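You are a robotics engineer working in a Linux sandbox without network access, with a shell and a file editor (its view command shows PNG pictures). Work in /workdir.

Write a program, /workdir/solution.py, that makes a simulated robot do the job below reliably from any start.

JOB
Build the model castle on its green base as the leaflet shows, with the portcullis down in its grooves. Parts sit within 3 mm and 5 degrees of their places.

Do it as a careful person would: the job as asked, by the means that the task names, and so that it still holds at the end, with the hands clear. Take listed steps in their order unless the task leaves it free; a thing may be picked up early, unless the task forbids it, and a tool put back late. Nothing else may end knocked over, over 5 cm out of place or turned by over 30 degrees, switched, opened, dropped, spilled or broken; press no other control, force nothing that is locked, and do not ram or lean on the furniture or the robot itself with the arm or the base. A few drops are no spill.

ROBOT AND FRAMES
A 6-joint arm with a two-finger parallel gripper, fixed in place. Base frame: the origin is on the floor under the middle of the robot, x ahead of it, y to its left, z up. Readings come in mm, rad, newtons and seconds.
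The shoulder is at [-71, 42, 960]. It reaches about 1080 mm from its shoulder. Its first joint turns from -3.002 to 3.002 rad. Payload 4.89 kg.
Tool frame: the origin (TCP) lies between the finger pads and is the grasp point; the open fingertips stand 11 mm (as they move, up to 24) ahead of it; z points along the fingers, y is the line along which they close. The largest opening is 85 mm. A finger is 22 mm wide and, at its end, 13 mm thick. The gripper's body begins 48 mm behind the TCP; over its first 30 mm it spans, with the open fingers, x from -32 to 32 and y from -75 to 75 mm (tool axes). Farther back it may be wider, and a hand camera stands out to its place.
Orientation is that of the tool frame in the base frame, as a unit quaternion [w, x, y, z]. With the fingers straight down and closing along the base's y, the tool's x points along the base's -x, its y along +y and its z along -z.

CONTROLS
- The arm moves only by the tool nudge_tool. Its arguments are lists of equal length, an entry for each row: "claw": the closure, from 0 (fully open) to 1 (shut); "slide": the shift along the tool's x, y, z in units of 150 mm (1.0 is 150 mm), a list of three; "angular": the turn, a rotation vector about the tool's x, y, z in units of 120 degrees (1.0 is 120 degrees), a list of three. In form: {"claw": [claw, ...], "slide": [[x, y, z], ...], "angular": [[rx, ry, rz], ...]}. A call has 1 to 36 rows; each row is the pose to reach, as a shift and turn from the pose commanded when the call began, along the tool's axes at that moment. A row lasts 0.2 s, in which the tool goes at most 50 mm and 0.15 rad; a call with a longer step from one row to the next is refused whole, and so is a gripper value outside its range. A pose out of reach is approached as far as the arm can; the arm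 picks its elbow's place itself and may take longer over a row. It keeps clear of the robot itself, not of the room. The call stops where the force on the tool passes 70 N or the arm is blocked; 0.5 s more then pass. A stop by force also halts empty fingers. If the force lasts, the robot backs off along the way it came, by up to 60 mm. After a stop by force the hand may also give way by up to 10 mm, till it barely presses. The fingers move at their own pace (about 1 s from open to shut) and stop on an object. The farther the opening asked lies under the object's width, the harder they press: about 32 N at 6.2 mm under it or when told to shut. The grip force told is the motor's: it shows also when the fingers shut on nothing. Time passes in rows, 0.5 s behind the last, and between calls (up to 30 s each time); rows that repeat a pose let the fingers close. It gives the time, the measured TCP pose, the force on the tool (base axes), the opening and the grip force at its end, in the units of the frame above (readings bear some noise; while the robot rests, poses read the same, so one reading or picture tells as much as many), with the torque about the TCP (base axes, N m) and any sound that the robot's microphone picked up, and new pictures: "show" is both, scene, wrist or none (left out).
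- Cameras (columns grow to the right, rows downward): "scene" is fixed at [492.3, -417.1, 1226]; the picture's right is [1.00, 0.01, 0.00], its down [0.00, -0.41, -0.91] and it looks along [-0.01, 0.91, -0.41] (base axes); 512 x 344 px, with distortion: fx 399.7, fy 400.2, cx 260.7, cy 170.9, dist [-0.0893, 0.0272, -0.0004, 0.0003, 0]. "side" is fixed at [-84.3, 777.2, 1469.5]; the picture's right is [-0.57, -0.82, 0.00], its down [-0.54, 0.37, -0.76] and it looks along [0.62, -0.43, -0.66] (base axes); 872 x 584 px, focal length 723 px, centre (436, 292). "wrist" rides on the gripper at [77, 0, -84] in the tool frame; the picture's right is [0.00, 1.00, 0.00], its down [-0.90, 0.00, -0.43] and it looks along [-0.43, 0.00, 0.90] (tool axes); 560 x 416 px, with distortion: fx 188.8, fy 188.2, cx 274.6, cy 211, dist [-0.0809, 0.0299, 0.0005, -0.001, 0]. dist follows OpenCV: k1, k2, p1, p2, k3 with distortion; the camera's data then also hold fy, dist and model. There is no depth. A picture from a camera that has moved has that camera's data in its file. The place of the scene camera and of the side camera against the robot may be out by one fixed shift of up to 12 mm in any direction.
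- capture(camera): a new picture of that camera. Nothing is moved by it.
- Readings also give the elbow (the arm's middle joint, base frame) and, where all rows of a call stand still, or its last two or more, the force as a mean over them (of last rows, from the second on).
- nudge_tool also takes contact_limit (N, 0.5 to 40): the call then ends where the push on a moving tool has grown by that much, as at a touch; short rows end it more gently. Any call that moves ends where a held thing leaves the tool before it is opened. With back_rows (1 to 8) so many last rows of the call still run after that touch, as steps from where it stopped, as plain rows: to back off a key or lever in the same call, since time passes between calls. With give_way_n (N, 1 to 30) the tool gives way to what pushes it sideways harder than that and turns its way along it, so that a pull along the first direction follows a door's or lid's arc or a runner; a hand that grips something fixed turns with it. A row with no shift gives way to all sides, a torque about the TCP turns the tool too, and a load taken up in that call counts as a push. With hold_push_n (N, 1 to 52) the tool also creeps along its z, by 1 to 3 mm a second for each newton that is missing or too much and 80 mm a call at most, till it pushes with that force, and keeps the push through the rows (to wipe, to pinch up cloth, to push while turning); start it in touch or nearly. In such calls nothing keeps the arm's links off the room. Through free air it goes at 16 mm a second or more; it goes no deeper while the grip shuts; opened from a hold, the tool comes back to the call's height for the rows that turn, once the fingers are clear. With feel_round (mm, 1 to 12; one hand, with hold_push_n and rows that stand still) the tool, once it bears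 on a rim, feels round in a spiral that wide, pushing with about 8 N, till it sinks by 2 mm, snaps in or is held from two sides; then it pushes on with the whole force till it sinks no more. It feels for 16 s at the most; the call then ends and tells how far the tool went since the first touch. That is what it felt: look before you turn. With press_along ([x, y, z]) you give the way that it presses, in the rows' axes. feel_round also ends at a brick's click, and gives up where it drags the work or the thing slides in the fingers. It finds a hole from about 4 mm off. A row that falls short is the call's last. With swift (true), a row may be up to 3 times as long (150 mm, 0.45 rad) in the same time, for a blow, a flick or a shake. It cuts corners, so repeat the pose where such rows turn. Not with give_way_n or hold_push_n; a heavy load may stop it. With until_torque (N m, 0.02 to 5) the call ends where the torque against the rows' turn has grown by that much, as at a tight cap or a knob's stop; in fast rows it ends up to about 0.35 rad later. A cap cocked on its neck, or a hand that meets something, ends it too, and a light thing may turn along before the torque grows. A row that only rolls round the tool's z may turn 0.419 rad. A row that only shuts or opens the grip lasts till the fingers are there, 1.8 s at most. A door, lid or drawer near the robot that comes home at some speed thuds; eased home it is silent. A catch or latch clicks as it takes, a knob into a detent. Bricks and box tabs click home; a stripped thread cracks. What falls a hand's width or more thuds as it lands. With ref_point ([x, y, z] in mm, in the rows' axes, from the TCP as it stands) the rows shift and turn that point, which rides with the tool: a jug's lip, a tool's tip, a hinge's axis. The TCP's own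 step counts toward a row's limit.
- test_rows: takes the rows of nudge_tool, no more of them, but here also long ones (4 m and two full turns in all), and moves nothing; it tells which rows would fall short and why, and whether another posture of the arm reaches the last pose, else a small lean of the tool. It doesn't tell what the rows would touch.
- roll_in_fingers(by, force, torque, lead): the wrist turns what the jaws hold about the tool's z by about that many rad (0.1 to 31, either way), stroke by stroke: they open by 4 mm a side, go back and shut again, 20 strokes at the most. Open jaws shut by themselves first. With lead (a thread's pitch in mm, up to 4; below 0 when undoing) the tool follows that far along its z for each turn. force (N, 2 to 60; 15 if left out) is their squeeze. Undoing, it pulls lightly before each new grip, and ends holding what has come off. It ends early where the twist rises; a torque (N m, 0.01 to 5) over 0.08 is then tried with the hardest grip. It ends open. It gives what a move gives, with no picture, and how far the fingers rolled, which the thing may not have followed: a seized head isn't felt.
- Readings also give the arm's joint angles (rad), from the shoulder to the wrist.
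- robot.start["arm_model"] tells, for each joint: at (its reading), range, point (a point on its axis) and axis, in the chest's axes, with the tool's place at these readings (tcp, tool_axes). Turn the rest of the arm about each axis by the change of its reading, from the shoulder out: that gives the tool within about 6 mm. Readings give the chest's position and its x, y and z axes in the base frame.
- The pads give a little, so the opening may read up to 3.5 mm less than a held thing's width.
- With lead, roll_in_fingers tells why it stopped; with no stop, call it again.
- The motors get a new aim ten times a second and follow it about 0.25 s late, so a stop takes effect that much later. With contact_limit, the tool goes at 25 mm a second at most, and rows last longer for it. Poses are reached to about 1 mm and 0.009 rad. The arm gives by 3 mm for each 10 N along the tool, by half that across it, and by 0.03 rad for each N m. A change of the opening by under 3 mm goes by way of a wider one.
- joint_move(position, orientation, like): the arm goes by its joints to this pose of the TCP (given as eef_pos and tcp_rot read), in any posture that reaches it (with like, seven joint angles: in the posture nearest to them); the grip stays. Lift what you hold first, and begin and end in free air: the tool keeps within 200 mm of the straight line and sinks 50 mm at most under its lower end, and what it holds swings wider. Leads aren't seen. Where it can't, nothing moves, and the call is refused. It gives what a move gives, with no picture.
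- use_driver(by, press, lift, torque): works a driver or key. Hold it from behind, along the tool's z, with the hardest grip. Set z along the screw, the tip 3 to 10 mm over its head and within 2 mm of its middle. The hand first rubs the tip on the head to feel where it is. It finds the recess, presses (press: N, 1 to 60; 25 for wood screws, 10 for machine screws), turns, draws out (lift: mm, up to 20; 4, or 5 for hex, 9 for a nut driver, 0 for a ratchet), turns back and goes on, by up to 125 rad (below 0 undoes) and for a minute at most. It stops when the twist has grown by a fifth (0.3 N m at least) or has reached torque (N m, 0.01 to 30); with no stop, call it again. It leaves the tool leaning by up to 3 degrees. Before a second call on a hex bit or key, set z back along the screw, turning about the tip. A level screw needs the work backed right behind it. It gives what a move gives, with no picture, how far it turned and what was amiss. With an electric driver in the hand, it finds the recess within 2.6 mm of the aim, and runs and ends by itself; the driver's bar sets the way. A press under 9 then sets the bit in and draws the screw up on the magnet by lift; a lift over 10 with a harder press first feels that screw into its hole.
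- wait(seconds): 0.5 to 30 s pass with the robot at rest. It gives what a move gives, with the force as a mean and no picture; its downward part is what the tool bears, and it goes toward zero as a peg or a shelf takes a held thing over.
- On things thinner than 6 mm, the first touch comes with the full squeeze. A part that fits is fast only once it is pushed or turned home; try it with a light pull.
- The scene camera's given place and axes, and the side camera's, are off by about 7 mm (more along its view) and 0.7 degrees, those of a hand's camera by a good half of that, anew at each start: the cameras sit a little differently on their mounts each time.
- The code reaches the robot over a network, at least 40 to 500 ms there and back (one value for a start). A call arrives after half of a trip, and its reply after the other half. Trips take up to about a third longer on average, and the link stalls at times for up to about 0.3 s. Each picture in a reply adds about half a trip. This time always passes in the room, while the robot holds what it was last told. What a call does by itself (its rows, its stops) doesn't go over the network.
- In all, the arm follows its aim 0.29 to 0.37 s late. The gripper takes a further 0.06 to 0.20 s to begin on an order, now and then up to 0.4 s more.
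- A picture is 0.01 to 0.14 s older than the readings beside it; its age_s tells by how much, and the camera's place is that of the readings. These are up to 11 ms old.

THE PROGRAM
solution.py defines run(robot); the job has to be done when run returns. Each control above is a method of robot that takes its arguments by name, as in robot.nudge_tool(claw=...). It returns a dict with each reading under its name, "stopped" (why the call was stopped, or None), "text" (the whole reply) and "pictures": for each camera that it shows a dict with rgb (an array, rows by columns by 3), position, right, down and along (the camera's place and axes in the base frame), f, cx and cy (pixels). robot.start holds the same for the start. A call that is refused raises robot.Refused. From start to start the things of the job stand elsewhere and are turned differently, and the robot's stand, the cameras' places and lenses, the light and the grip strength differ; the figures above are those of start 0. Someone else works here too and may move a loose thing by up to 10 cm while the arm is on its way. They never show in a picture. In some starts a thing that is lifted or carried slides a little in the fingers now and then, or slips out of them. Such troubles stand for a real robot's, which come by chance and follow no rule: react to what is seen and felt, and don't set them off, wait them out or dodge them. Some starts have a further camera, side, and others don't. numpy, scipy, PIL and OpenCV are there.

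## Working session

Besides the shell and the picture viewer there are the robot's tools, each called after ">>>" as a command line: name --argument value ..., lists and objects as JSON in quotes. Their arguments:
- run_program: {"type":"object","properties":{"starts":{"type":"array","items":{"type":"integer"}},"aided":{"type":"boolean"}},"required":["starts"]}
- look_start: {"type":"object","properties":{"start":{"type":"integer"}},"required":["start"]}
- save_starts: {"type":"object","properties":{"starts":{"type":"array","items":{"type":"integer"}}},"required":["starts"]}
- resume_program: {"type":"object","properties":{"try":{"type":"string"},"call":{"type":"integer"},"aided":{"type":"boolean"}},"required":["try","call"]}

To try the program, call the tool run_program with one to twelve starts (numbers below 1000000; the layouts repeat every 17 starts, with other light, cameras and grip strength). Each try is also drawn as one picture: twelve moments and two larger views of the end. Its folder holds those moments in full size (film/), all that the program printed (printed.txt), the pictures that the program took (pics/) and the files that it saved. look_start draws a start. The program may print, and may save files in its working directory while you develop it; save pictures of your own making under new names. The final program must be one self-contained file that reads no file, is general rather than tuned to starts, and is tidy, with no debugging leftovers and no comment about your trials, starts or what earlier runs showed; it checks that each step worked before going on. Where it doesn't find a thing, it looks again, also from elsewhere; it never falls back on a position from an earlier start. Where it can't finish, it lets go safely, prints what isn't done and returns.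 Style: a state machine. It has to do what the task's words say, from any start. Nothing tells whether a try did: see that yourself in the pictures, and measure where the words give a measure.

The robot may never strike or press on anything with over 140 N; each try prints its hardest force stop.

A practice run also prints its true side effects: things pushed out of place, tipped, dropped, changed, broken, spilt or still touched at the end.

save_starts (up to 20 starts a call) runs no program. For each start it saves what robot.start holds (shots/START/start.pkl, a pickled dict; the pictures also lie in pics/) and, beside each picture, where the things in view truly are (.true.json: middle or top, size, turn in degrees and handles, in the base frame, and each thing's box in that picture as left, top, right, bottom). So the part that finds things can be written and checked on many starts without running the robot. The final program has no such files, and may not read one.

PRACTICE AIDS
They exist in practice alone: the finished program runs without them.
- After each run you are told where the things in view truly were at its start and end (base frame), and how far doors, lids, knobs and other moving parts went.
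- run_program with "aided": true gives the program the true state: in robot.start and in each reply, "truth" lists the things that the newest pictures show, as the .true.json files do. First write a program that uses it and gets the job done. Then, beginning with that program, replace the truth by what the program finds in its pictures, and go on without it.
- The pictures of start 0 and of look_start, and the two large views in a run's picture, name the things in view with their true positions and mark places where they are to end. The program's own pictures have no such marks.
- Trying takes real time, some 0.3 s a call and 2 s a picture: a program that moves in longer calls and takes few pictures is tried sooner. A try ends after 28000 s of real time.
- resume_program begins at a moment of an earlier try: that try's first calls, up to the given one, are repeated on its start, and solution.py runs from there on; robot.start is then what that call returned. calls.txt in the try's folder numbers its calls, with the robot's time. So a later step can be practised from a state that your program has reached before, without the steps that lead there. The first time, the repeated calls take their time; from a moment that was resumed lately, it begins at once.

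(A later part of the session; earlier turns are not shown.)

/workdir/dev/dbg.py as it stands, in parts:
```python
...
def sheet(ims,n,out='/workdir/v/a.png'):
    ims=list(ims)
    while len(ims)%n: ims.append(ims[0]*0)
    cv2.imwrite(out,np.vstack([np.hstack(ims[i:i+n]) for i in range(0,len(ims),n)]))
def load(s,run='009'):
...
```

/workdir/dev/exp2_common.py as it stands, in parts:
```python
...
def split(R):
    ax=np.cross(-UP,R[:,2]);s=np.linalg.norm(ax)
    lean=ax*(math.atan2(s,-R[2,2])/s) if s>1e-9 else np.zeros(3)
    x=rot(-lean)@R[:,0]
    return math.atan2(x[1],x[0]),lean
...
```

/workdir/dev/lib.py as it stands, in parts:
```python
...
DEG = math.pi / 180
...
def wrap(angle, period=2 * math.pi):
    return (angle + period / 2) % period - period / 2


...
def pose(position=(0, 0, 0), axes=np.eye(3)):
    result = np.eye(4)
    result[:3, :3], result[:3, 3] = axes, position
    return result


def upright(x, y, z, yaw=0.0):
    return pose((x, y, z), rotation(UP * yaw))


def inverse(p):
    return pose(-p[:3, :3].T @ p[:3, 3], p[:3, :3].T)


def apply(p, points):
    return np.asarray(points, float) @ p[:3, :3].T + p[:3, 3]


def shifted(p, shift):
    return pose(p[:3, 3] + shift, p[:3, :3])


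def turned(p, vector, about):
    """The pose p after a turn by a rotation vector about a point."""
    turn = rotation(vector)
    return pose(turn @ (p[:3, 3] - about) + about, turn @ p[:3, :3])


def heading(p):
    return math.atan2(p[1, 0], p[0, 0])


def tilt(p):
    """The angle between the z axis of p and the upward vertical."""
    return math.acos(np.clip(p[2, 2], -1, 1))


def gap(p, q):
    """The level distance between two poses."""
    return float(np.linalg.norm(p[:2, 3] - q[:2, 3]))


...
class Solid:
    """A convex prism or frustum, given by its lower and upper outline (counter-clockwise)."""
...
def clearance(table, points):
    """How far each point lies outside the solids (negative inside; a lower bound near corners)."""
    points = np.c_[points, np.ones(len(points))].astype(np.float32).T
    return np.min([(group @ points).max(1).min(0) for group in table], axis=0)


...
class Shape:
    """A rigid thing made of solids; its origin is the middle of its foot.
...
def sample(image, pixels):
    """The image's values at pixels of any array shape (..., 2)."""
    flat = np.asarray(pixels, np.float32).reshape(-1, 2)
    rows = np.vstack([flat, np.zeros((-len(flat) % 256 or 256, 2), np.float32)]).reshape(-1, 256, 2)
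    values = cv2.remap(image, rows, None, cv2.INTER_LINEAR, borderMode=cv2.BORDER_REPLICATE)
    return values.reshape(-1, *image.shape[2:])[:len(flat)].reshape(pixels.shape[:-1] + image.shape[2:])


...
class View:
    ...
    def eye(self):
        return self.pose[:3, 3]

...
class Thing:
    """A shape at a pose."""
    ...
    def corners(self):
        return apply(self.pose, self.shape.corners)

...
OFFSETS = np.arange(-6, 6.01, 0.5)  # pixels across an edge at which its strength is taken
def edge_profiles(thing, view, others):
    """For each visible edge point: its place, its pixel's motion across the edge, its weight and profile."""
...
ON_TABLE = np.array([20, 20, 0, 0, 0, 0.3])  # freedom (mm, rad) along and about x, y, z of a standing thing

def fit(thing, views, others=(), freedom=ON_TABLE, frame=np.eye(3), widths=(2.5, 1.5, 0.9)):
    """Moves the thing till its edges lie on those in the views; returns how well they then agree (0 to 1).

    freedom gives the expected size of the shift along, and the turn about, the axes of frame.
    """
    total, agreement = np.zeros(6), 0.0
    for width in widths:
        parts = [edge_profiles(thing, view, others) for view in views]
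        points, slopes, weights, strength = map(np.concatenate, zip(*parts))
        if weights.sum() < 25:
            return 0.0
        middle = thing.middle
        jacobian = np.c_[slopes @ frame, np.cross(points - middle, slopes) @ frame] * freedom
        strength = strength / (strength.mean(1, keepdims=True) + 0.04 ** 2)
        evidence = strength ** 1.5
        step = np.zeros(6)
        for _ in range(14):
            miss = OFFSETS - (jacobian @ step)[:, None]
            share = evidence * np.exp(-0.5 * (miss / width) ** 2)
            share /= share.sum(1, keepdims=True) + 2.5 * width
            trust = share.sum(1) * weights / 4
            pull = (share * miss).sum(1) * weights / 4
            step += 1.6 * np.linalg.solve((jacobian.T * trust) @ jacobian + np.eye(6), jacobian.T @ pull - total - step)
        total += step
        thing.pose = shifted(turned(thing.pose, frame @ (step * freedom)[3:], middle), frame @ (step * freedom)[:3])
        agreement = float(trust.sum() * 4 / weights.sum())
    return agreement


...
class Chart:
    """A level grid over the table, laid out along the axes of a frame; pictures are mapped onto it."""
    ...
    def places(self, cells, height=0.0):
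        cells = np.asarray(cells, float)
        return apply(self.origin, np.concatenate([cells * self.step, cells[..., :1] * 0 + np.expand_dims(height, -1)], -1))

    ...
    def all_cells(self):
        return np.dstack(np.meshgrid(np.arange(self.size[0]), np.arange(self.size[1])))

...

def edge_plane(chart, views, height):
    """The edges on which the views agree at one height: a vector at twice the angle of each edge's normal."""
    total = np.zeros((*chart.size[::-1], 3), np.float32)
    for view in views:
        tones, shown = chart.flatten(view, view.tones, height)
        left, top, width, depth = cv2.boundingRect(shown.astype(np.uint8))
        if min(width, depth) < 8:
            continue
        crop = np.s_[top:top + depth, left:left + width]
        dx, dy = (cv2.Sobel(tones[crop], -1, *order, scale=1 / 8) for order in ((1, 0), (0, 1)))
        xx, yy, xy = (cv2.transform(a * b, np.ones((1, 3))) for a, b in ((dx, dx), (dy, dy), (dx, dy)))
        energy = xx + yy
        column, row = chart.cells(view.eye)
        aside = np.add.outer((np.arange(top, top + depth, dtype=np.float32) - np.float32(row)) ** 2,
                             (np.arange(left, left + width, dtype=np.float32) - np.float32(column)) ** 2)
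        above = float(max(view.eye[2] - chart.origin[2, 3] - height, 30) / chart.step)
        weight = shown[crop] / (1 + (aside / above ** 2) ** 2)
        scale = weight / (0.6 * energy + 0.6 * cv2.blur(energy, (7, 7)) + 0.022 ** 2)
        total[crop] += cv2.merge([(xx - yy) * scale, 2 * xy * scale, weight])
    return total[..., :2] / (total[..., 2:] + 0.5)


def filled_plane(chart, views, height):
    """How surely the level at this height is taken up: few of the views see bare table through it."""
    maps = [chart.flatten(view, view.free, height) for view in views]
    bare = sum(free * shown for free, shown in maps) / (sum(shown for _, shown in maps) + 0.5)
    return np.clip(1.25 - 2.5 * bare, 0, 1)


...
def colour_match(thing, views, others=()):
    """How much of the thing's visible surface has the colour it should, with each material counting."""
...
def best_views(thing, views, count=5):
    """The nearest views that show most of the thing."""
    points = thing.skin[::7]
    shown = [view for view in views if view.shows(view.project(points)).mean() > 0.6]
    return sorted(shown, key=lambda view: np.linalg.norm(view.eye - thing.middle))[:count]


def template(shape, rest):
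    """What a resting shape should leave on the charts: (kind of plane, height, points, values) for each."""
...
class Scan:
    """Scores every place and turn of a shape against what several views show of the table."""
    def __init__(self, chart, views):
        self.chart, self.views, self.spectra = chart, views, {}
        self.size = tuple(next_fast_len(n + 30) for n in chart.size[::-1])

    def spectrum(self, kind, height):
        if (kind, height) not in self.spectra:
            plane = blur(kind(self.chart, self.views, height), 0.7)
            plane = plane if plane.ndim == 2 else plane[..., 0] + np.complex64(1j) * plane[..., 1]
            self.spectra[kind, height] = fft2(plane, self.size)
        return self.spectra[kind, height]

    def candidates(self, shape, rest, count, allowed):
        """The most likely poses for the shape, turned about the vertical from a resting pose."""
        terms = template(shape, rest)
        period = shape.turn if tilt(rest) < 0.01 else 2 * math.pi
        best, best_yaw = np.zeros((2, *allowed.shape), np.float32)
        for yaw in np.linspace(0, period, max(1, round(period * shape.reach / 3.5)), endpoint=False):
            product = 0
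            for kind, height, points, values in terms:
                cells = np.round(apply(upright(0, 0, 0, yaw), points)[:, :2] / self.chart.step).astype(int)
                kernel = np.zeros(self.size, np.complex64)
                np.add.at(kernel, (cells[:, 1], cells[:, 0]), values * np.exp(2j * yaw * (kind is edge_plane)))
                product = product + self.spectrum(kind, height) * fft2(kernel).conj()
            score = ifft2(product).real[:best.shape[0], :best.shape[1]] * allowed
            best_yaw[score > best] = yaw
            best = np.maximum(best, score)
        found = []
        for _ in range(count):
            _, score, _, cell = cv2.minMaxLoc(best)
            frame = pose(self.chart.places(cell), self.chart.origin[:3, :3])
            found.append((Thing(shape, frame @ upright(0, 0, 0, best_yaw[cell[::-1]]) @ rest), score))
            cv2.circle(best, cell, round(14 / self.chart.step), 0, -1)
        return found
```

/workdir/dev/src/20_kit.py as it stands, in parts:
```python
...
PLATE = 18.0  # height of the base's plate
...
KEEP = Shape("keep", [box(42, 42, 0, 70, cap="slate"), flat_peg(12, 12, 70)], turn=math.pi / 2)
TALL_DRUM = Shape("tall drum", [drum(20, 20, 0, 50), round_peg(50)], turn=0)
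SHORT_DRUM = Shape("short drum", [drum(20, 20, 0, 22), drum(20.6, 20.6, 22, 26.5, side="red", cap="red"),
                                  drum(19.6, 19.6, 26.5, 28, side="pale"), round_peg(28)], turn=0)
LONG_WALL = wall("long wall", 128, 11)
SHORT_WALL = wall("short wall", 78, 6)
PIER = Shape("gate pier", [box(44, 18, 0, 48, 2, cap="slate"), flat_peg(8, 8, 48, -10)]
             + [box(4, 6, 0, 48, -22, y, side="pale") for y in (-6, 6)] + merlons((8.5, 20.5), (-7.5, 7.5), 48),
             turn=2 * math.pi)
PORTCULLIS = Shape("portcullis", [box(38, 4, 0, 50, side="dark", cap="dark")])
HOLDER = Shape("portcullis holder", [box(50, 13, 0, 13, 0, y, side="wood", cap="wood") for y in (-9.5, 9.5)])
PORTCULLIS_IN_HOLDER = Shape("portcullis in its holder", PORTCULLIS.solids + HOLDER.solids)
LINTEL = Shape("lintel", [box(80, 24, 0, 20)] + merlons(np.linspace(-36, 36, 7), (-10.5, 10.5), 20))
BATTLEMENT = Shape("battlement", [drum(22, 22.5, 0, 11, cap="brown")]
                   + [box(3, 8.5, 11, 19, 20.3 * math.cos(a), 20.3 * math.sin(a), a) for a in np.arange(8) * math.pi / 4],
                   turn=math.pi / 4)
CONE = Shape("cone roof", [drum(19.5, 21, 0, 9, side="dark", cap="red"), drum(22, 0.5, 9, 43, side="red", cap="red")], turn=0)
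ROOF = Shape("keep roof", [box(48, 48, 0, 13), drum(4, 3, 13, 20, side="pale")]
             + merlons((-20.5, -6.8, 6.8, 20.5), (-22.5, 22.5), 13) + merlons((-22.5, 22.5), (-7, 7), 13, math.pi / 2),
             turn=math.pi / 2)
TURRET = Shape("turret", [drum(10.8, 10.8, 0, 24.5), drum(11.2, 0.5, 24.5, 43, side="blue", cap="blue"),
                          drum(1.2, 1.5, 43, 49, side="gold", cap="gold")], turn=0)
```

View /workdir/v/a.png

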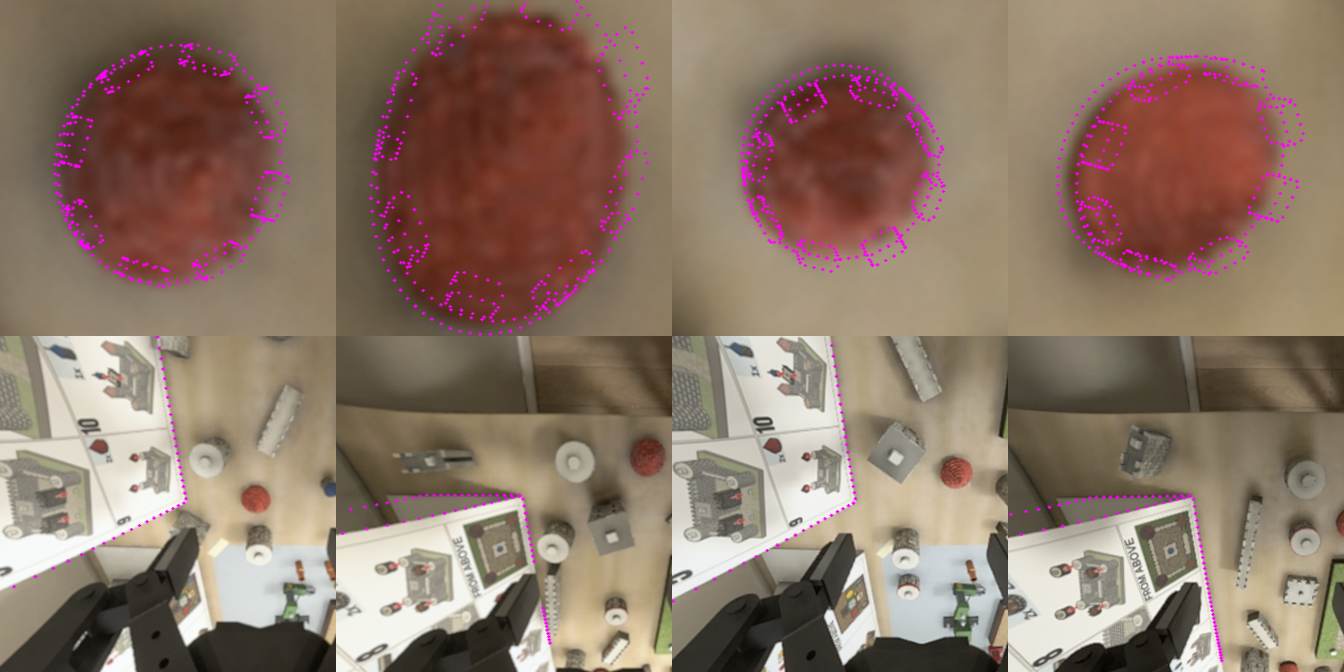

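```bash
cd /workdir/dev; python3 - <<'E'
s=open('src/20_kit.py').read()
s=s.rstrip()+'''
LEAFLET = Shape("leaflet", [Solid(np.array([(-422.0, 0, 0), (0, 0, 0), (0, 145, 0), (-422, 145, 0)]),
                                  np.array([(-422.0, 140, 263), (0, 140, 263), (0, 145, 263), (-422, 145, 263)]), "pale", "pale")],
                spacing=10)


@dataclass(eq=False)
class Slot:
    """A part's place on the base. It sinks in by depth, and is kept aside by via till it is that low."""
    shape: Shape
    seat: np.ndarray
    via: tuple = (0, 0)
    depth: float = 7.0
    part: "Thing" = None


def castle_plan():
    """The places of all parts, in the leaflet's order; the gate faces the base's -y."""
    def at(x, y, z, yaw=0):
        return upright(x, y, PLATE + z, yaw * DEG)
    sides = (-1, 1)
    return [Slot(KEEP, at(0, 4, 0)),
            *[Slot(TALL_DRUM, at(85 * side, y, 0)) for y in (60, -60) for side in sides],
            Slot(LONG_WALL, at(0, 60, 0), via=(0, 16)),
            *[Slot(SHORT_WALL, at(85 * side, 0, 0, 90), via=(16 * side, 0)) for side in sides],
            *[Slot(PIER, at(40 * side, -60, 0, 90 - 90 * side), via=(-3.5 * side, 0)) for side in sides],
            Slot(PORTCULLIS, at(0, -60, 0), depth=48),
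            Slot(LINTEL, at(0, -60, 48)),
            *[Slot(BATTLEMENT, at(85 * side, -60, 50)) for side in sides],
            *[Slot(SHORT_DRUM, at(85 * side, 60, 50)) for side in sides],
            *[Slot(CONE, at(85 * side, 60, 78)) for side in sides],
            Slot(ROOF, at(0, 4, 70)),
            Slot(TURRET, at(0, 4, 83))]


'''
open('src/20_kit.py','w').write(s)

s=open('src/30_view.py').read()
s=s[:s.index('def fit(')]+'''def fit(thing, views, others=(), freedom=ON_TABLE, frame=np.eye(3), widths=(2.5, 1.5, 0.9), riders=()):
    """Moves the thing till its edges lie on those in the views; returns how well they then agree (0 to 1).

    freedom gives the expected size of the shift along, and the turn about, the axes of frame.
    riders are things that move with it.
    """
    total, agreement, group = np.zeros(6), 0.0, [thing, *riders]
    for width in widths:
        parts = [edge_profiles(one, view, [o for o in [*group, *others] if o is not one]) for view in views for one in group]
        if sum(part[2].sum() for part in parts) < 25:
            return 0.0
        points, slopes, weights, strength = map(np.concatenate, zip(*parts))
        middle = thing.middle
        jacobian = np.c_[slopes @ frame, np.cross(points - middle, slopes) @ frame] * freedom
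        evidence = (strength / (strength.mean(1, keepdims=True) + 0.04 ** 2)) ** 1.5
        step = np.zeros(6)
        for _ in range(14):
            miss = OFFSETS - (jacobian @ step)[:, None]
            share = evidence * np.exp(-0.5 * (miss / width) ** 2)
            share /= share.sum(1, keepdims=True) + 2.5 * width
            trust = share.sum(1) * weights / 4
            pull = (share * miss).sum(1) * weights / 4
            step += 1.6 * np.linalg.solve((jacobian.T * trust) @ jacobian + np.eye(6), jacobian.T @ pull - total - step)
        total += step
        for one in group:
            one.pose = shifted(turned(one.pose, frame @ (step * freedom)[3:], middle), frame @ (step * freedom)[:3])
        agreement = float(trust.sum() * 4 / weights.sum())
    return agreement


def best_fit(thing, starts, views, others=(), **options):
    """Fits the thing from each starting pose and keeps the best; the first start wins a near tie."""
    trials = [Thing(thing.shape, start) for start in starts]
    others = [o for o in others if o is not thing]
    scores = [fit(trial, views, others, **options) for trial in trials]
    best = int(np.argmax(scores)) if max(scores) > scores[0] + 0.01 else 0
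    thing.pose = trials[best].pose
    return scores[best]


'''
open('src/30_view.py','w').write(s)

s=open('src/35_chart.py').read()
s=s.replace('''def edge_plane(''','''def relief(chart, things):
    """The height of the things over each cell of the chart."""
    heights = np.zeros(chart.size[::-1], np.float32)
    for thing in things:
        cells = chart.cells(thing.corners)
        (left, top), (right, bottom) = (np.clip(c, 0, chart.size).astype(int) for c in (cells.min(0), cells.max(0) + 2))
        x, y = np.meshgrid(np.arange(left, right) * chart.step, np.arange(top, bottom) * chart.step)
        for solid in thing.shape.solids if x.size else ():
            a, b, c, d = (solid.planes @ inverse(thing.pose) @ chart.origin).T[..., None, None]
            c = np.where(np.abs(c) < 1e-4, 1e-4, c)
            z = -(a * x + b * y + d) / c
            upper, lower = np.where(c > 0, z, 1e6).min(0), np.where(c < 0, z, -1e6).max(0)
            heights[top:bottom, left:right] = np.maximum(heights[top:bottom, left:right], np.where(upper >= lower, upper, 0))
    return heights


def distance_to(mask, chart):
    """How far each cell of the chart is from the mask."""
    return cv2.distanceTransform(np.uint8(~mask), cv2.DIST_L2, 5) * chart.step


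def edge_plane(''')
open('src/35_chart.py','w').write(s)

s=open('src/55_find.py').read()
s=s[:s.index('    def candidates(')]+'''    def peaks(self, terms, yaws, count, allowed):
        """The poses at which a template scores best, with their scores."""
        best, best_yaw = np.zeros((2, *allowed.shape), np.float32)
        for yaw in yaws:
            product = 0
            for kind, height, points, values in terms:
                cells = np.round(apply(upright(0, 0, 0, yaw), points)[:, :2] / self.chart.step).astype(int)
                kernel = np.zeros(self.size, np.complex64)
                np.add.at(kernel, (cells[:, 1], cells[:, 0]), values * np.exp(2j * yaw * (kind is edge_plane)))
                product = product + self.spectrum(kind, height) * fft2(kernel).conj()
            score = ifft2(product).real[:best.shape[0], :best.shape[1]] * allowed
            best_yaw[score > best] = yaw
            best = np.maximum(best, score)
        found = []
        for _ in range(count):
            _, score, _, cell = cv2.minMaxLoc(best)
            found.append((pose(self.chart.places(cell), self.chart.origin[:3, :3]) @ upright(0, 0, 0, best_yaw[cell[::-1]]), score))
            cv2.circle(best, cell, round(16 / self.chart.step), 0, -1)
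        return found

    def leaflets(self):
        """The leaflets that stand behind the chart's middle, found by their lower right corners."""
        points = np.array([(x, y, 0.0) for x in range(-190, 30, 2) for y in range(-12, 26, 2)])
        x, y, _ = points.T
        zones = [(x < -2) & (y > 2), (x < -2) & (y < -2), (x > -25) & (x < -2) & (y > 2), (x > 6) & (y > 2)]
        values = sum(sign * zone / zone.sum() for sign, zone in zip((0.6, -0.6, 0.4, -0.4), zones))
        allowed = self.chart.all_cells()[..., 1] > 0.5 * self.chart.size[1]
        found = []
        for place, score in self.peaks([(filled_plane, 0, points, values)], np.arange(-14, 15, 1.5) * DEG, 8, allowed):
            board = Thing(LEAFLET, place)
            agreement = fit(board, self.views, widths=(4, 3, 2, 1)) if score > 0.45 else 0
            log("leaflet", apply(inverse(self.chart.origin), board.pose[:3, 3]).round(), round(score, 2), round(agreement, 2))
            if agreement > 0.55 and all(gap(board.pose, other.pose) > 400 for other in found):
                found.append(board)
        return found

    def parts(self, shape, count, known, rests=(np.eye(4),)):
        """Up to count things of this shape, apart from the known things, in any of these resting poses."""
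        allowed = distance_to(relief(self.chart, known) > 1, self.chart) > 3
        ranked = []
        for rest in rests:
            period = shape.turn if tilt(rest) < 0.01 else 2 * math.pi
            yaws = np.linspace(0, period, max(1, round(period * shape.reach / 3.5)), endpoint=False)
            for place, score in self.peaks(template(shape, rest), yaws, count + 5, allowed):
                thing = Thing(shape, place @ rest)
                views = best_views(thing, self.views)
                if score > 0.2 and fit(thing, views, known) > 0.45 and colour_match(thing, views, known) > 0.4:
                    merit = refit(thing, views, known) + 0.2 * colour_match(thing, views, known) + 0.2 * score
                    ranked.append((merit, thing))
        found = []
        for merit, thing in sorted(ranked, key=lambda pair: -pair[0]):
            if merit > 0.88 and len(found) < count and not any(overlap(thing, other) for other in [*known, *found]):
                found.append(thing)
            log("  ", shape.name, round(merit, 2), thing.pose[:3, 3].round(), thing in found, quiet=True)
        return found


def refit(thing, views, others):
    """Fits a resting thing, also trying the poses that its rows of merlons could be mistaken for."""
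    starts = [thing.pose]
    if thing.shape in (LONG_WALL, SHORT_WALL, LINTEL, PIER):
        starts += [thing.pose @ upright(x, 0, 0) for x in (-13, -6, 6, 13)]
    if thing.shape is PIER:
        starts += [thing.pose @ upright(x, 0, 0, math.pi) for x in (-8, 0, 8)]
    if thing.shape is BATTLEMENT:
        starts += [thing.pose @ upright(0, 0, 0, a * DEG) for a in (15, 30)]
    return best_fit(thing, starts, views, others)


def overlap(thing, other):
    """Whether two things would have to reach into each other."""
    return any(clearance(a.shape.hull, apply(inverse(a.pose), b.skin)).min() < -3 for a, b in ((thing, other), (other, thing))) \\
        if np.linalg.norm(thing.middle - other.middle) < thing.shape.reach + other.shape.reach else False


'''
s=s.replace('next_fast_len(n + 30)','next_fast_len(n + 40)')
open('src/55_find.py','w').write(s)
E
cat > src/60_scene.py <<'E'
# ---------------------------------------------------------------- what is known of the table

FINDING_ORDER = (CONE, SHORT_DRUM, TURRET, TALL_DRUM, KEEP, PORTCULLIS, BATTLEMENT, ROOF, LINTEL, LONG_WALL, PIER, SHORT_WALL)


class Scene:
    """The base with what is built on it, the loose parts, and everything that is to be left alone."""

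    def __init__(self, base):
        self.base, self.slots = base, castle_plan()
        self.loose, self.fixed, self.holder = [], [], None
        self.chart = Chart(base.pose, (-520, -180), (400, 460), 2.0)
        self.table = base.pose[2, 3]
        self.clutter = np.zeros(self.chart.size[::-1], np.float32)  # heights of things that belong to no model
        self.table_top = np.zeros(self.chart.size[::-1], bool)

    @property
    def built(self):
        return [slot.part for slot in self.slots if slot.part]

    @property
    def things(self):
        return [self.base, *self.built, *self.loose, *self.fixed]

    def place_of(self, slot):
        return self.base.pose @ slot.seat

    def missing(self, shape, held=None):
        """How many parts of this shape are neither built in nor found."""
        return sum(slot.shape is shape and not slot.part for slot in self.slots) \
            - sum(part.shape is shape for part in self.loose + ([held] if held else []))

    def find_missing(self, scan):
        """Looks for all missing parts in the scan."""
        for shape in FINDING_ORDER:
            if shape is PORTCULLIS and self.missing(shape):
                for both in scan.parts(PORTCULLIS_IN_HOLDER, 1, [t for t in self.things if t is not self.holder]):
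                    self.fixed = [t for t in self.fixed if t is not self.holder]
                    self.holder = Thing(HOLDER, both.pose)
                    self.fixed.append(self.holder)
                    self.loose.append(Thing(PORTCULLIS, both.pose))
            elif self.missing(shape):
                self.loose += scan.parts(shape, self.missing(shape), self.things)

    def map_the_rest(self, views):
        """Maps the table's top and the things on it that no model explains."""
        levels = np.arange(2, 82, 8)
        filled = np.array([filled_plane(self.chart, views, height) > 0.6 for height in levels])
        known = distance_to(relief(self.chart, self.things) > 1, self.chart) < 8
        count, labels, boxes, _ = cv2.connectedComponentsWithStats(
            cv2.morphologyEx(np.uint8(filled[0] & ~known), cv2.MORPH_OPEN, np.ones((4, 4), np.uint8)))
        heights = np.cumprod(filled, axis=0).sum(0) * 8.0
        self.clutter[:], self.table_top[:] = 0, True
        for label in range(1, count):
            blob = labels == label
            if boxes[label, cv2.CC_STAT_AREA] * self.chart.step ** 2 > 9000:
                self.table_top[blob] = False
            elif heights[blob].max() > 24:
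                self.clutter[blob] = heights[blob].max()

    def heights(self, chart, without=None):
        """The height of everything over each cell of a chart."""
        clutter = sample(self.clutter, self.chart.cells(chart.places(chart.all_cells())))
        return np.maximum(relief(chart, [t for t in self.things if t is not without]), clutter)


E
cat > dev_log.py <<'E'
_OUT=[]
def log(*a, quiet=False):
    if not _OUT: _OUT.extend([open('out.txt','w'),open('all.txt','w')])
    for f in _OUT[quiet:]: print(*a, file=f, flush=True)
E
cat > build.py <<'E'
import glob,sys,re
src=''.join(open(f).read() for f in sorted(glob.glob('/workdir/dev/src/*.py')))
lg=open('/workdir/dev/dev_log.py').read()
open('/workdir/dev/lib.py','w').write(src+'\n'+lg)
if sys.argv[1:]==['final']:
    out=''.join(l for l in src.splitlines(True) if not re.match(r'\s*log\(',l))
    open('/workdir/solution.py','w').write(out.rstrip()+'\n')
elif len(sys.argv)>1:
    extra=''.join(open(f).read() for f in sys.argv[1:] if f!='-')
    open('/workdir/solution.py','w').write(src+'\n'+lg+'\n'+extra)
E
python3 build.py; cat > t13.py <<'E'
from dbg import *
import sys,lib
lib._OUT.extend([sys.stdout,open('/tmp/all%s.txt'%sys.argv[1],'w')])
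for s in sys.argv[1:]:
    L,cam,b,V,C=load(int(s));print('==',s);t0=time.time()
    S=Scene(b);sc=Scan(S.chart,V);S.fixed+=sc.leaflets();S.find_missing(sc);S.map_the_rest(V)
    e=[]
    for t in L[0][1]['truth'][1:]:
        p=min(S.loose,key=lambda p:np.linalg.norm(p.pose[:2,3]-t['centre'][:2]));d=np.linalg.norm(p.pose[:2,3]-t['centre'][:2])
        a=wrap(heading(p.pose)-t['yaw']*DEG,p.shape.turn)/DEG if p.shape.turn else 0
        if d>1.2 or abs(a)>1.5 or p.shape.name.split()[0] not in t['name']: e.append((t['name'],p.shape.name,round(d,1),round(a,1)))
    print(len(S.loose),[(h.name,S.missing(h)) for h in FINDING_ORDER if S.missing(h)],e,round(time.time()-t0))
    h=S.heights(S.chart);im=cv2.applyColorMap(np.clip(h*2.5,0,255).astype(np.uint8),cv2.COLORMAP_TURBO);im[h==0]=0;im[~S.table_top&(h==0)]=90;cv2.imwrite(f'/tmp/h{s}.png',im[::-1])
E
(python3 t13.py 19 18 24 31 > /tmp/a &  python3 t13.py 25 23 29 32 > /tmp/b; wait); cat /tmp/a /tmp/b; cat /tmp/all19.txt /tmp/all25.txt | awk '/True|False/{n=$1" "$2; if($NF=="True"){m=$(NF-4)<1.5&&$(NF-4)>0?$(NF-4):0}; print}' | python3 -c "
import sys,re,collections
D=collections.defaultdict(lambda:[[],[]])
for l in sys.stdin:
    m=re.match(r'\s*(.*?) (\d\.\d+) \[.*\] (\w+)',l);D[m[1]][m[3]=='True'].append(float(m[2]))
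for k,(f,t) in D.items(): print(k,'true min',min(t),'false',sorted(f)[::-1][:8])"; python3 -c "
from dbg import *
sheet([cv2.imread(f'/tmp/h{s}.png') for s in (18,19,23,24,25,29,31,32)],4)"
```

```text
== 19
leaflet [211. 492.   0.] 0.92 0.8
leaflet [617. 440.   0.] 0.87 0.48
leaflet [695. 421.   0.] 0.83 0.44
leaflet [454. 330.   0.] 0.78 0.34
leaflet [211. 492.   0.] 0.75 0.81
leaflet [292. 488.   0.] 0.72 0.49
leaflet [727. 484.   0.] 0.7 0.79
leaflet [211. 492.   0.] 0.7 0.8
20 [] [('short castle wall', 'battlement', np.float64(78.7), -17.8), ('gate pier', 'gate pier', np.float64(1.9), 0.7)] 37
== 18
leaflet [732. 478.   0.] 0.97 0.81
leaflet [216. 476.   0.] 0.93 0.8
leaflet [476. 420.   0.] 0.83 0.47
leaflet [208. 476.   0.] 0.79 0.61
leaflet [716. 478.   0.] 0.73 0.57
leaflet [649. 397.   0.] 0.72 0.35
leaflet [768. 337.   0.] 0.7 0.37
leaflet [291. 442.   0.] 0.7 0.45
20 [] [('short castle wall', 'tall drum', np.float64(96.3), 0)] 45
== 24
leaflet [215. 471.   0.] 0.81 0.8
leaflet [731. 470.   0.] 0.79 0.8
leaflet [608. 431.   0.] 0.72 0.38
leaflet [173. 471.   0.] 0.7 0.6
leaflet [694. 408.   0.] 0.69 0.32
leaflet [702. 435.   0.] 0.67 0.33
leaflet [497. 334.   0.] 0.66 0.35
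leaflet [777. 408.   0.] 0.66 0.4
19 [('long wall', 1)] [('long castle wall', 'keep roof', np.float64(88.5), 19.4)] 34
== 31
leaflet [745. 456.   0.] 0.95 0.81
leaflet [226. 469.   0.] 0.91 0.82
leaflet [532. 395.   0.] 0.82 0.49
leaflet [745. 456.   0.] 0.79 0.81
leaflet [639. 376.   0.] 0.78 0.42
leaflet [226. 469.   0.] 0.76 0.82
leaflet [748. 461.   0.] 0.75 0.49
leaflet [762. 456.   0.] 0.7 0.53
20 [] [('short castle wall', 'battlement', np.float64(119.6), 9.0)] 29
== 25
leaflet [703. 491.   0.] 0.88 0.8
leaflet [566. 410.   0.] 0.87 0.47
leaflet [568. 410.   0.] 0.82 0.47
leaflet [640. 403.   0.] 0.79 0.38
leaflet [145. 441.   0.] 0.75 0.63
leaflet [188. 444.   0.] 0.75 0.79
leaflet [702. 491.   0.] 0.73 0.8
leaflet [507. 419.   0.] 0.72 0.41
20 [] [] 43
== 23
leaflet [511. 411.   0.] 0.92 0.39
leaflet [255. 513.   0.] 0.9 0.8
leaflet [599. 426.   0.] 0.85 0.36
leaflet [255. 513.   0.] 0.76 0.8
leaflet [769. 464.   0.] 0.75 0.79
leaflet [255. 513.   0.] 0.74 0.81
leaflet [609. 447.   0.] 0.72 0.35
leaflet [501. 410.   0.] 0.69 0.35
20 [] [] 50
== 29
leaflet [227. 470.   0.] 0.91 0.79
leaflet [743. 470.   0.] 0.88 0.82
leaflet [227. 470.   0.] 0.79 0.79
leaflet [474. 396.   0.] 0.78 0.49
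leaflet [696. 327.   0.] 0.76 0.34
leaflet [227. 470.   0.] 0.75 0.8
leaflet [743. 470.   0.] 0.75 0.82
leaflet [592. 400.   0.] 0.74 0.42
19 [('gate pier', 1)] [('gate pier', 'short wall', np.float64(64.4), -26.7)] 35
== 32
leaflet [215. 469.   0.] 0.99 0.82
leaflet [731. 470.   0.] 0.99 0.82
leaflet [206. 470.   0.] 0.82 0.61
leaflet [731. 470.   0.] 0.81 0.82
leaflet [743. 484.   0.] 0.8 0.43
leaflet [727. 374.   0.] 0.8 0.39
leaflet [215. 469.   0.] 0.76 0.82
leaflet [215. 469.   0.] 0.75 0.82
19 [('gate pier', 1)] [('gate pier', 'long wall', np.float64(159.1), 18.5)] 28
cone roof true min 1.28 false [1.01, 0.99, 0.96, 0.96, 0.95, 0.95, 0.93, 0.92]
short drum true min 1.14 false [0.82, 0.82, 0.8, 0.8, 0.79, 0.79, 0.78, 0.78]
turret true min 1.16 false [0.86, 0.85, 0.83, 0.82, 0.8, 0.8]
tall drum true min 1.15 false [0.78, 0.76, 0.69, 0.68, 0.68, 0.63, 0.6]
keep true min 1.07 false [0.73, 0.71, 0.69, 0.66]
portcullis in its holder true min 1.08 false [1.08, 1.05, 0.79, 0.78, 0.77, 0.74, 0.73, 0.72]
battlement true min 0.9 false []
keep roof true min 1.02 false [0.79, 0.65, 0.64, 0.64, 0.62, 0.62, 0.61]
lintel true min 1.0 false [0.84, 0.83, 0.83, 0.83, 0.83, 0.82, 0.82, 0.82]
long wall true min 0.93 false [0.9, 0.9, 0.9, 0.89, 0.88, 0.88, 0.87, 0.84]
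gate pier true min 0.96 false [0.79, 0.78, 0.78, 0.78, 0.77, 0.76, 0.76, 0.76]
short wall true min 0.97 false [1.01, 1.0, 1.0, 0.99, 0.99, 0.98, 0.98, 0.96]
```

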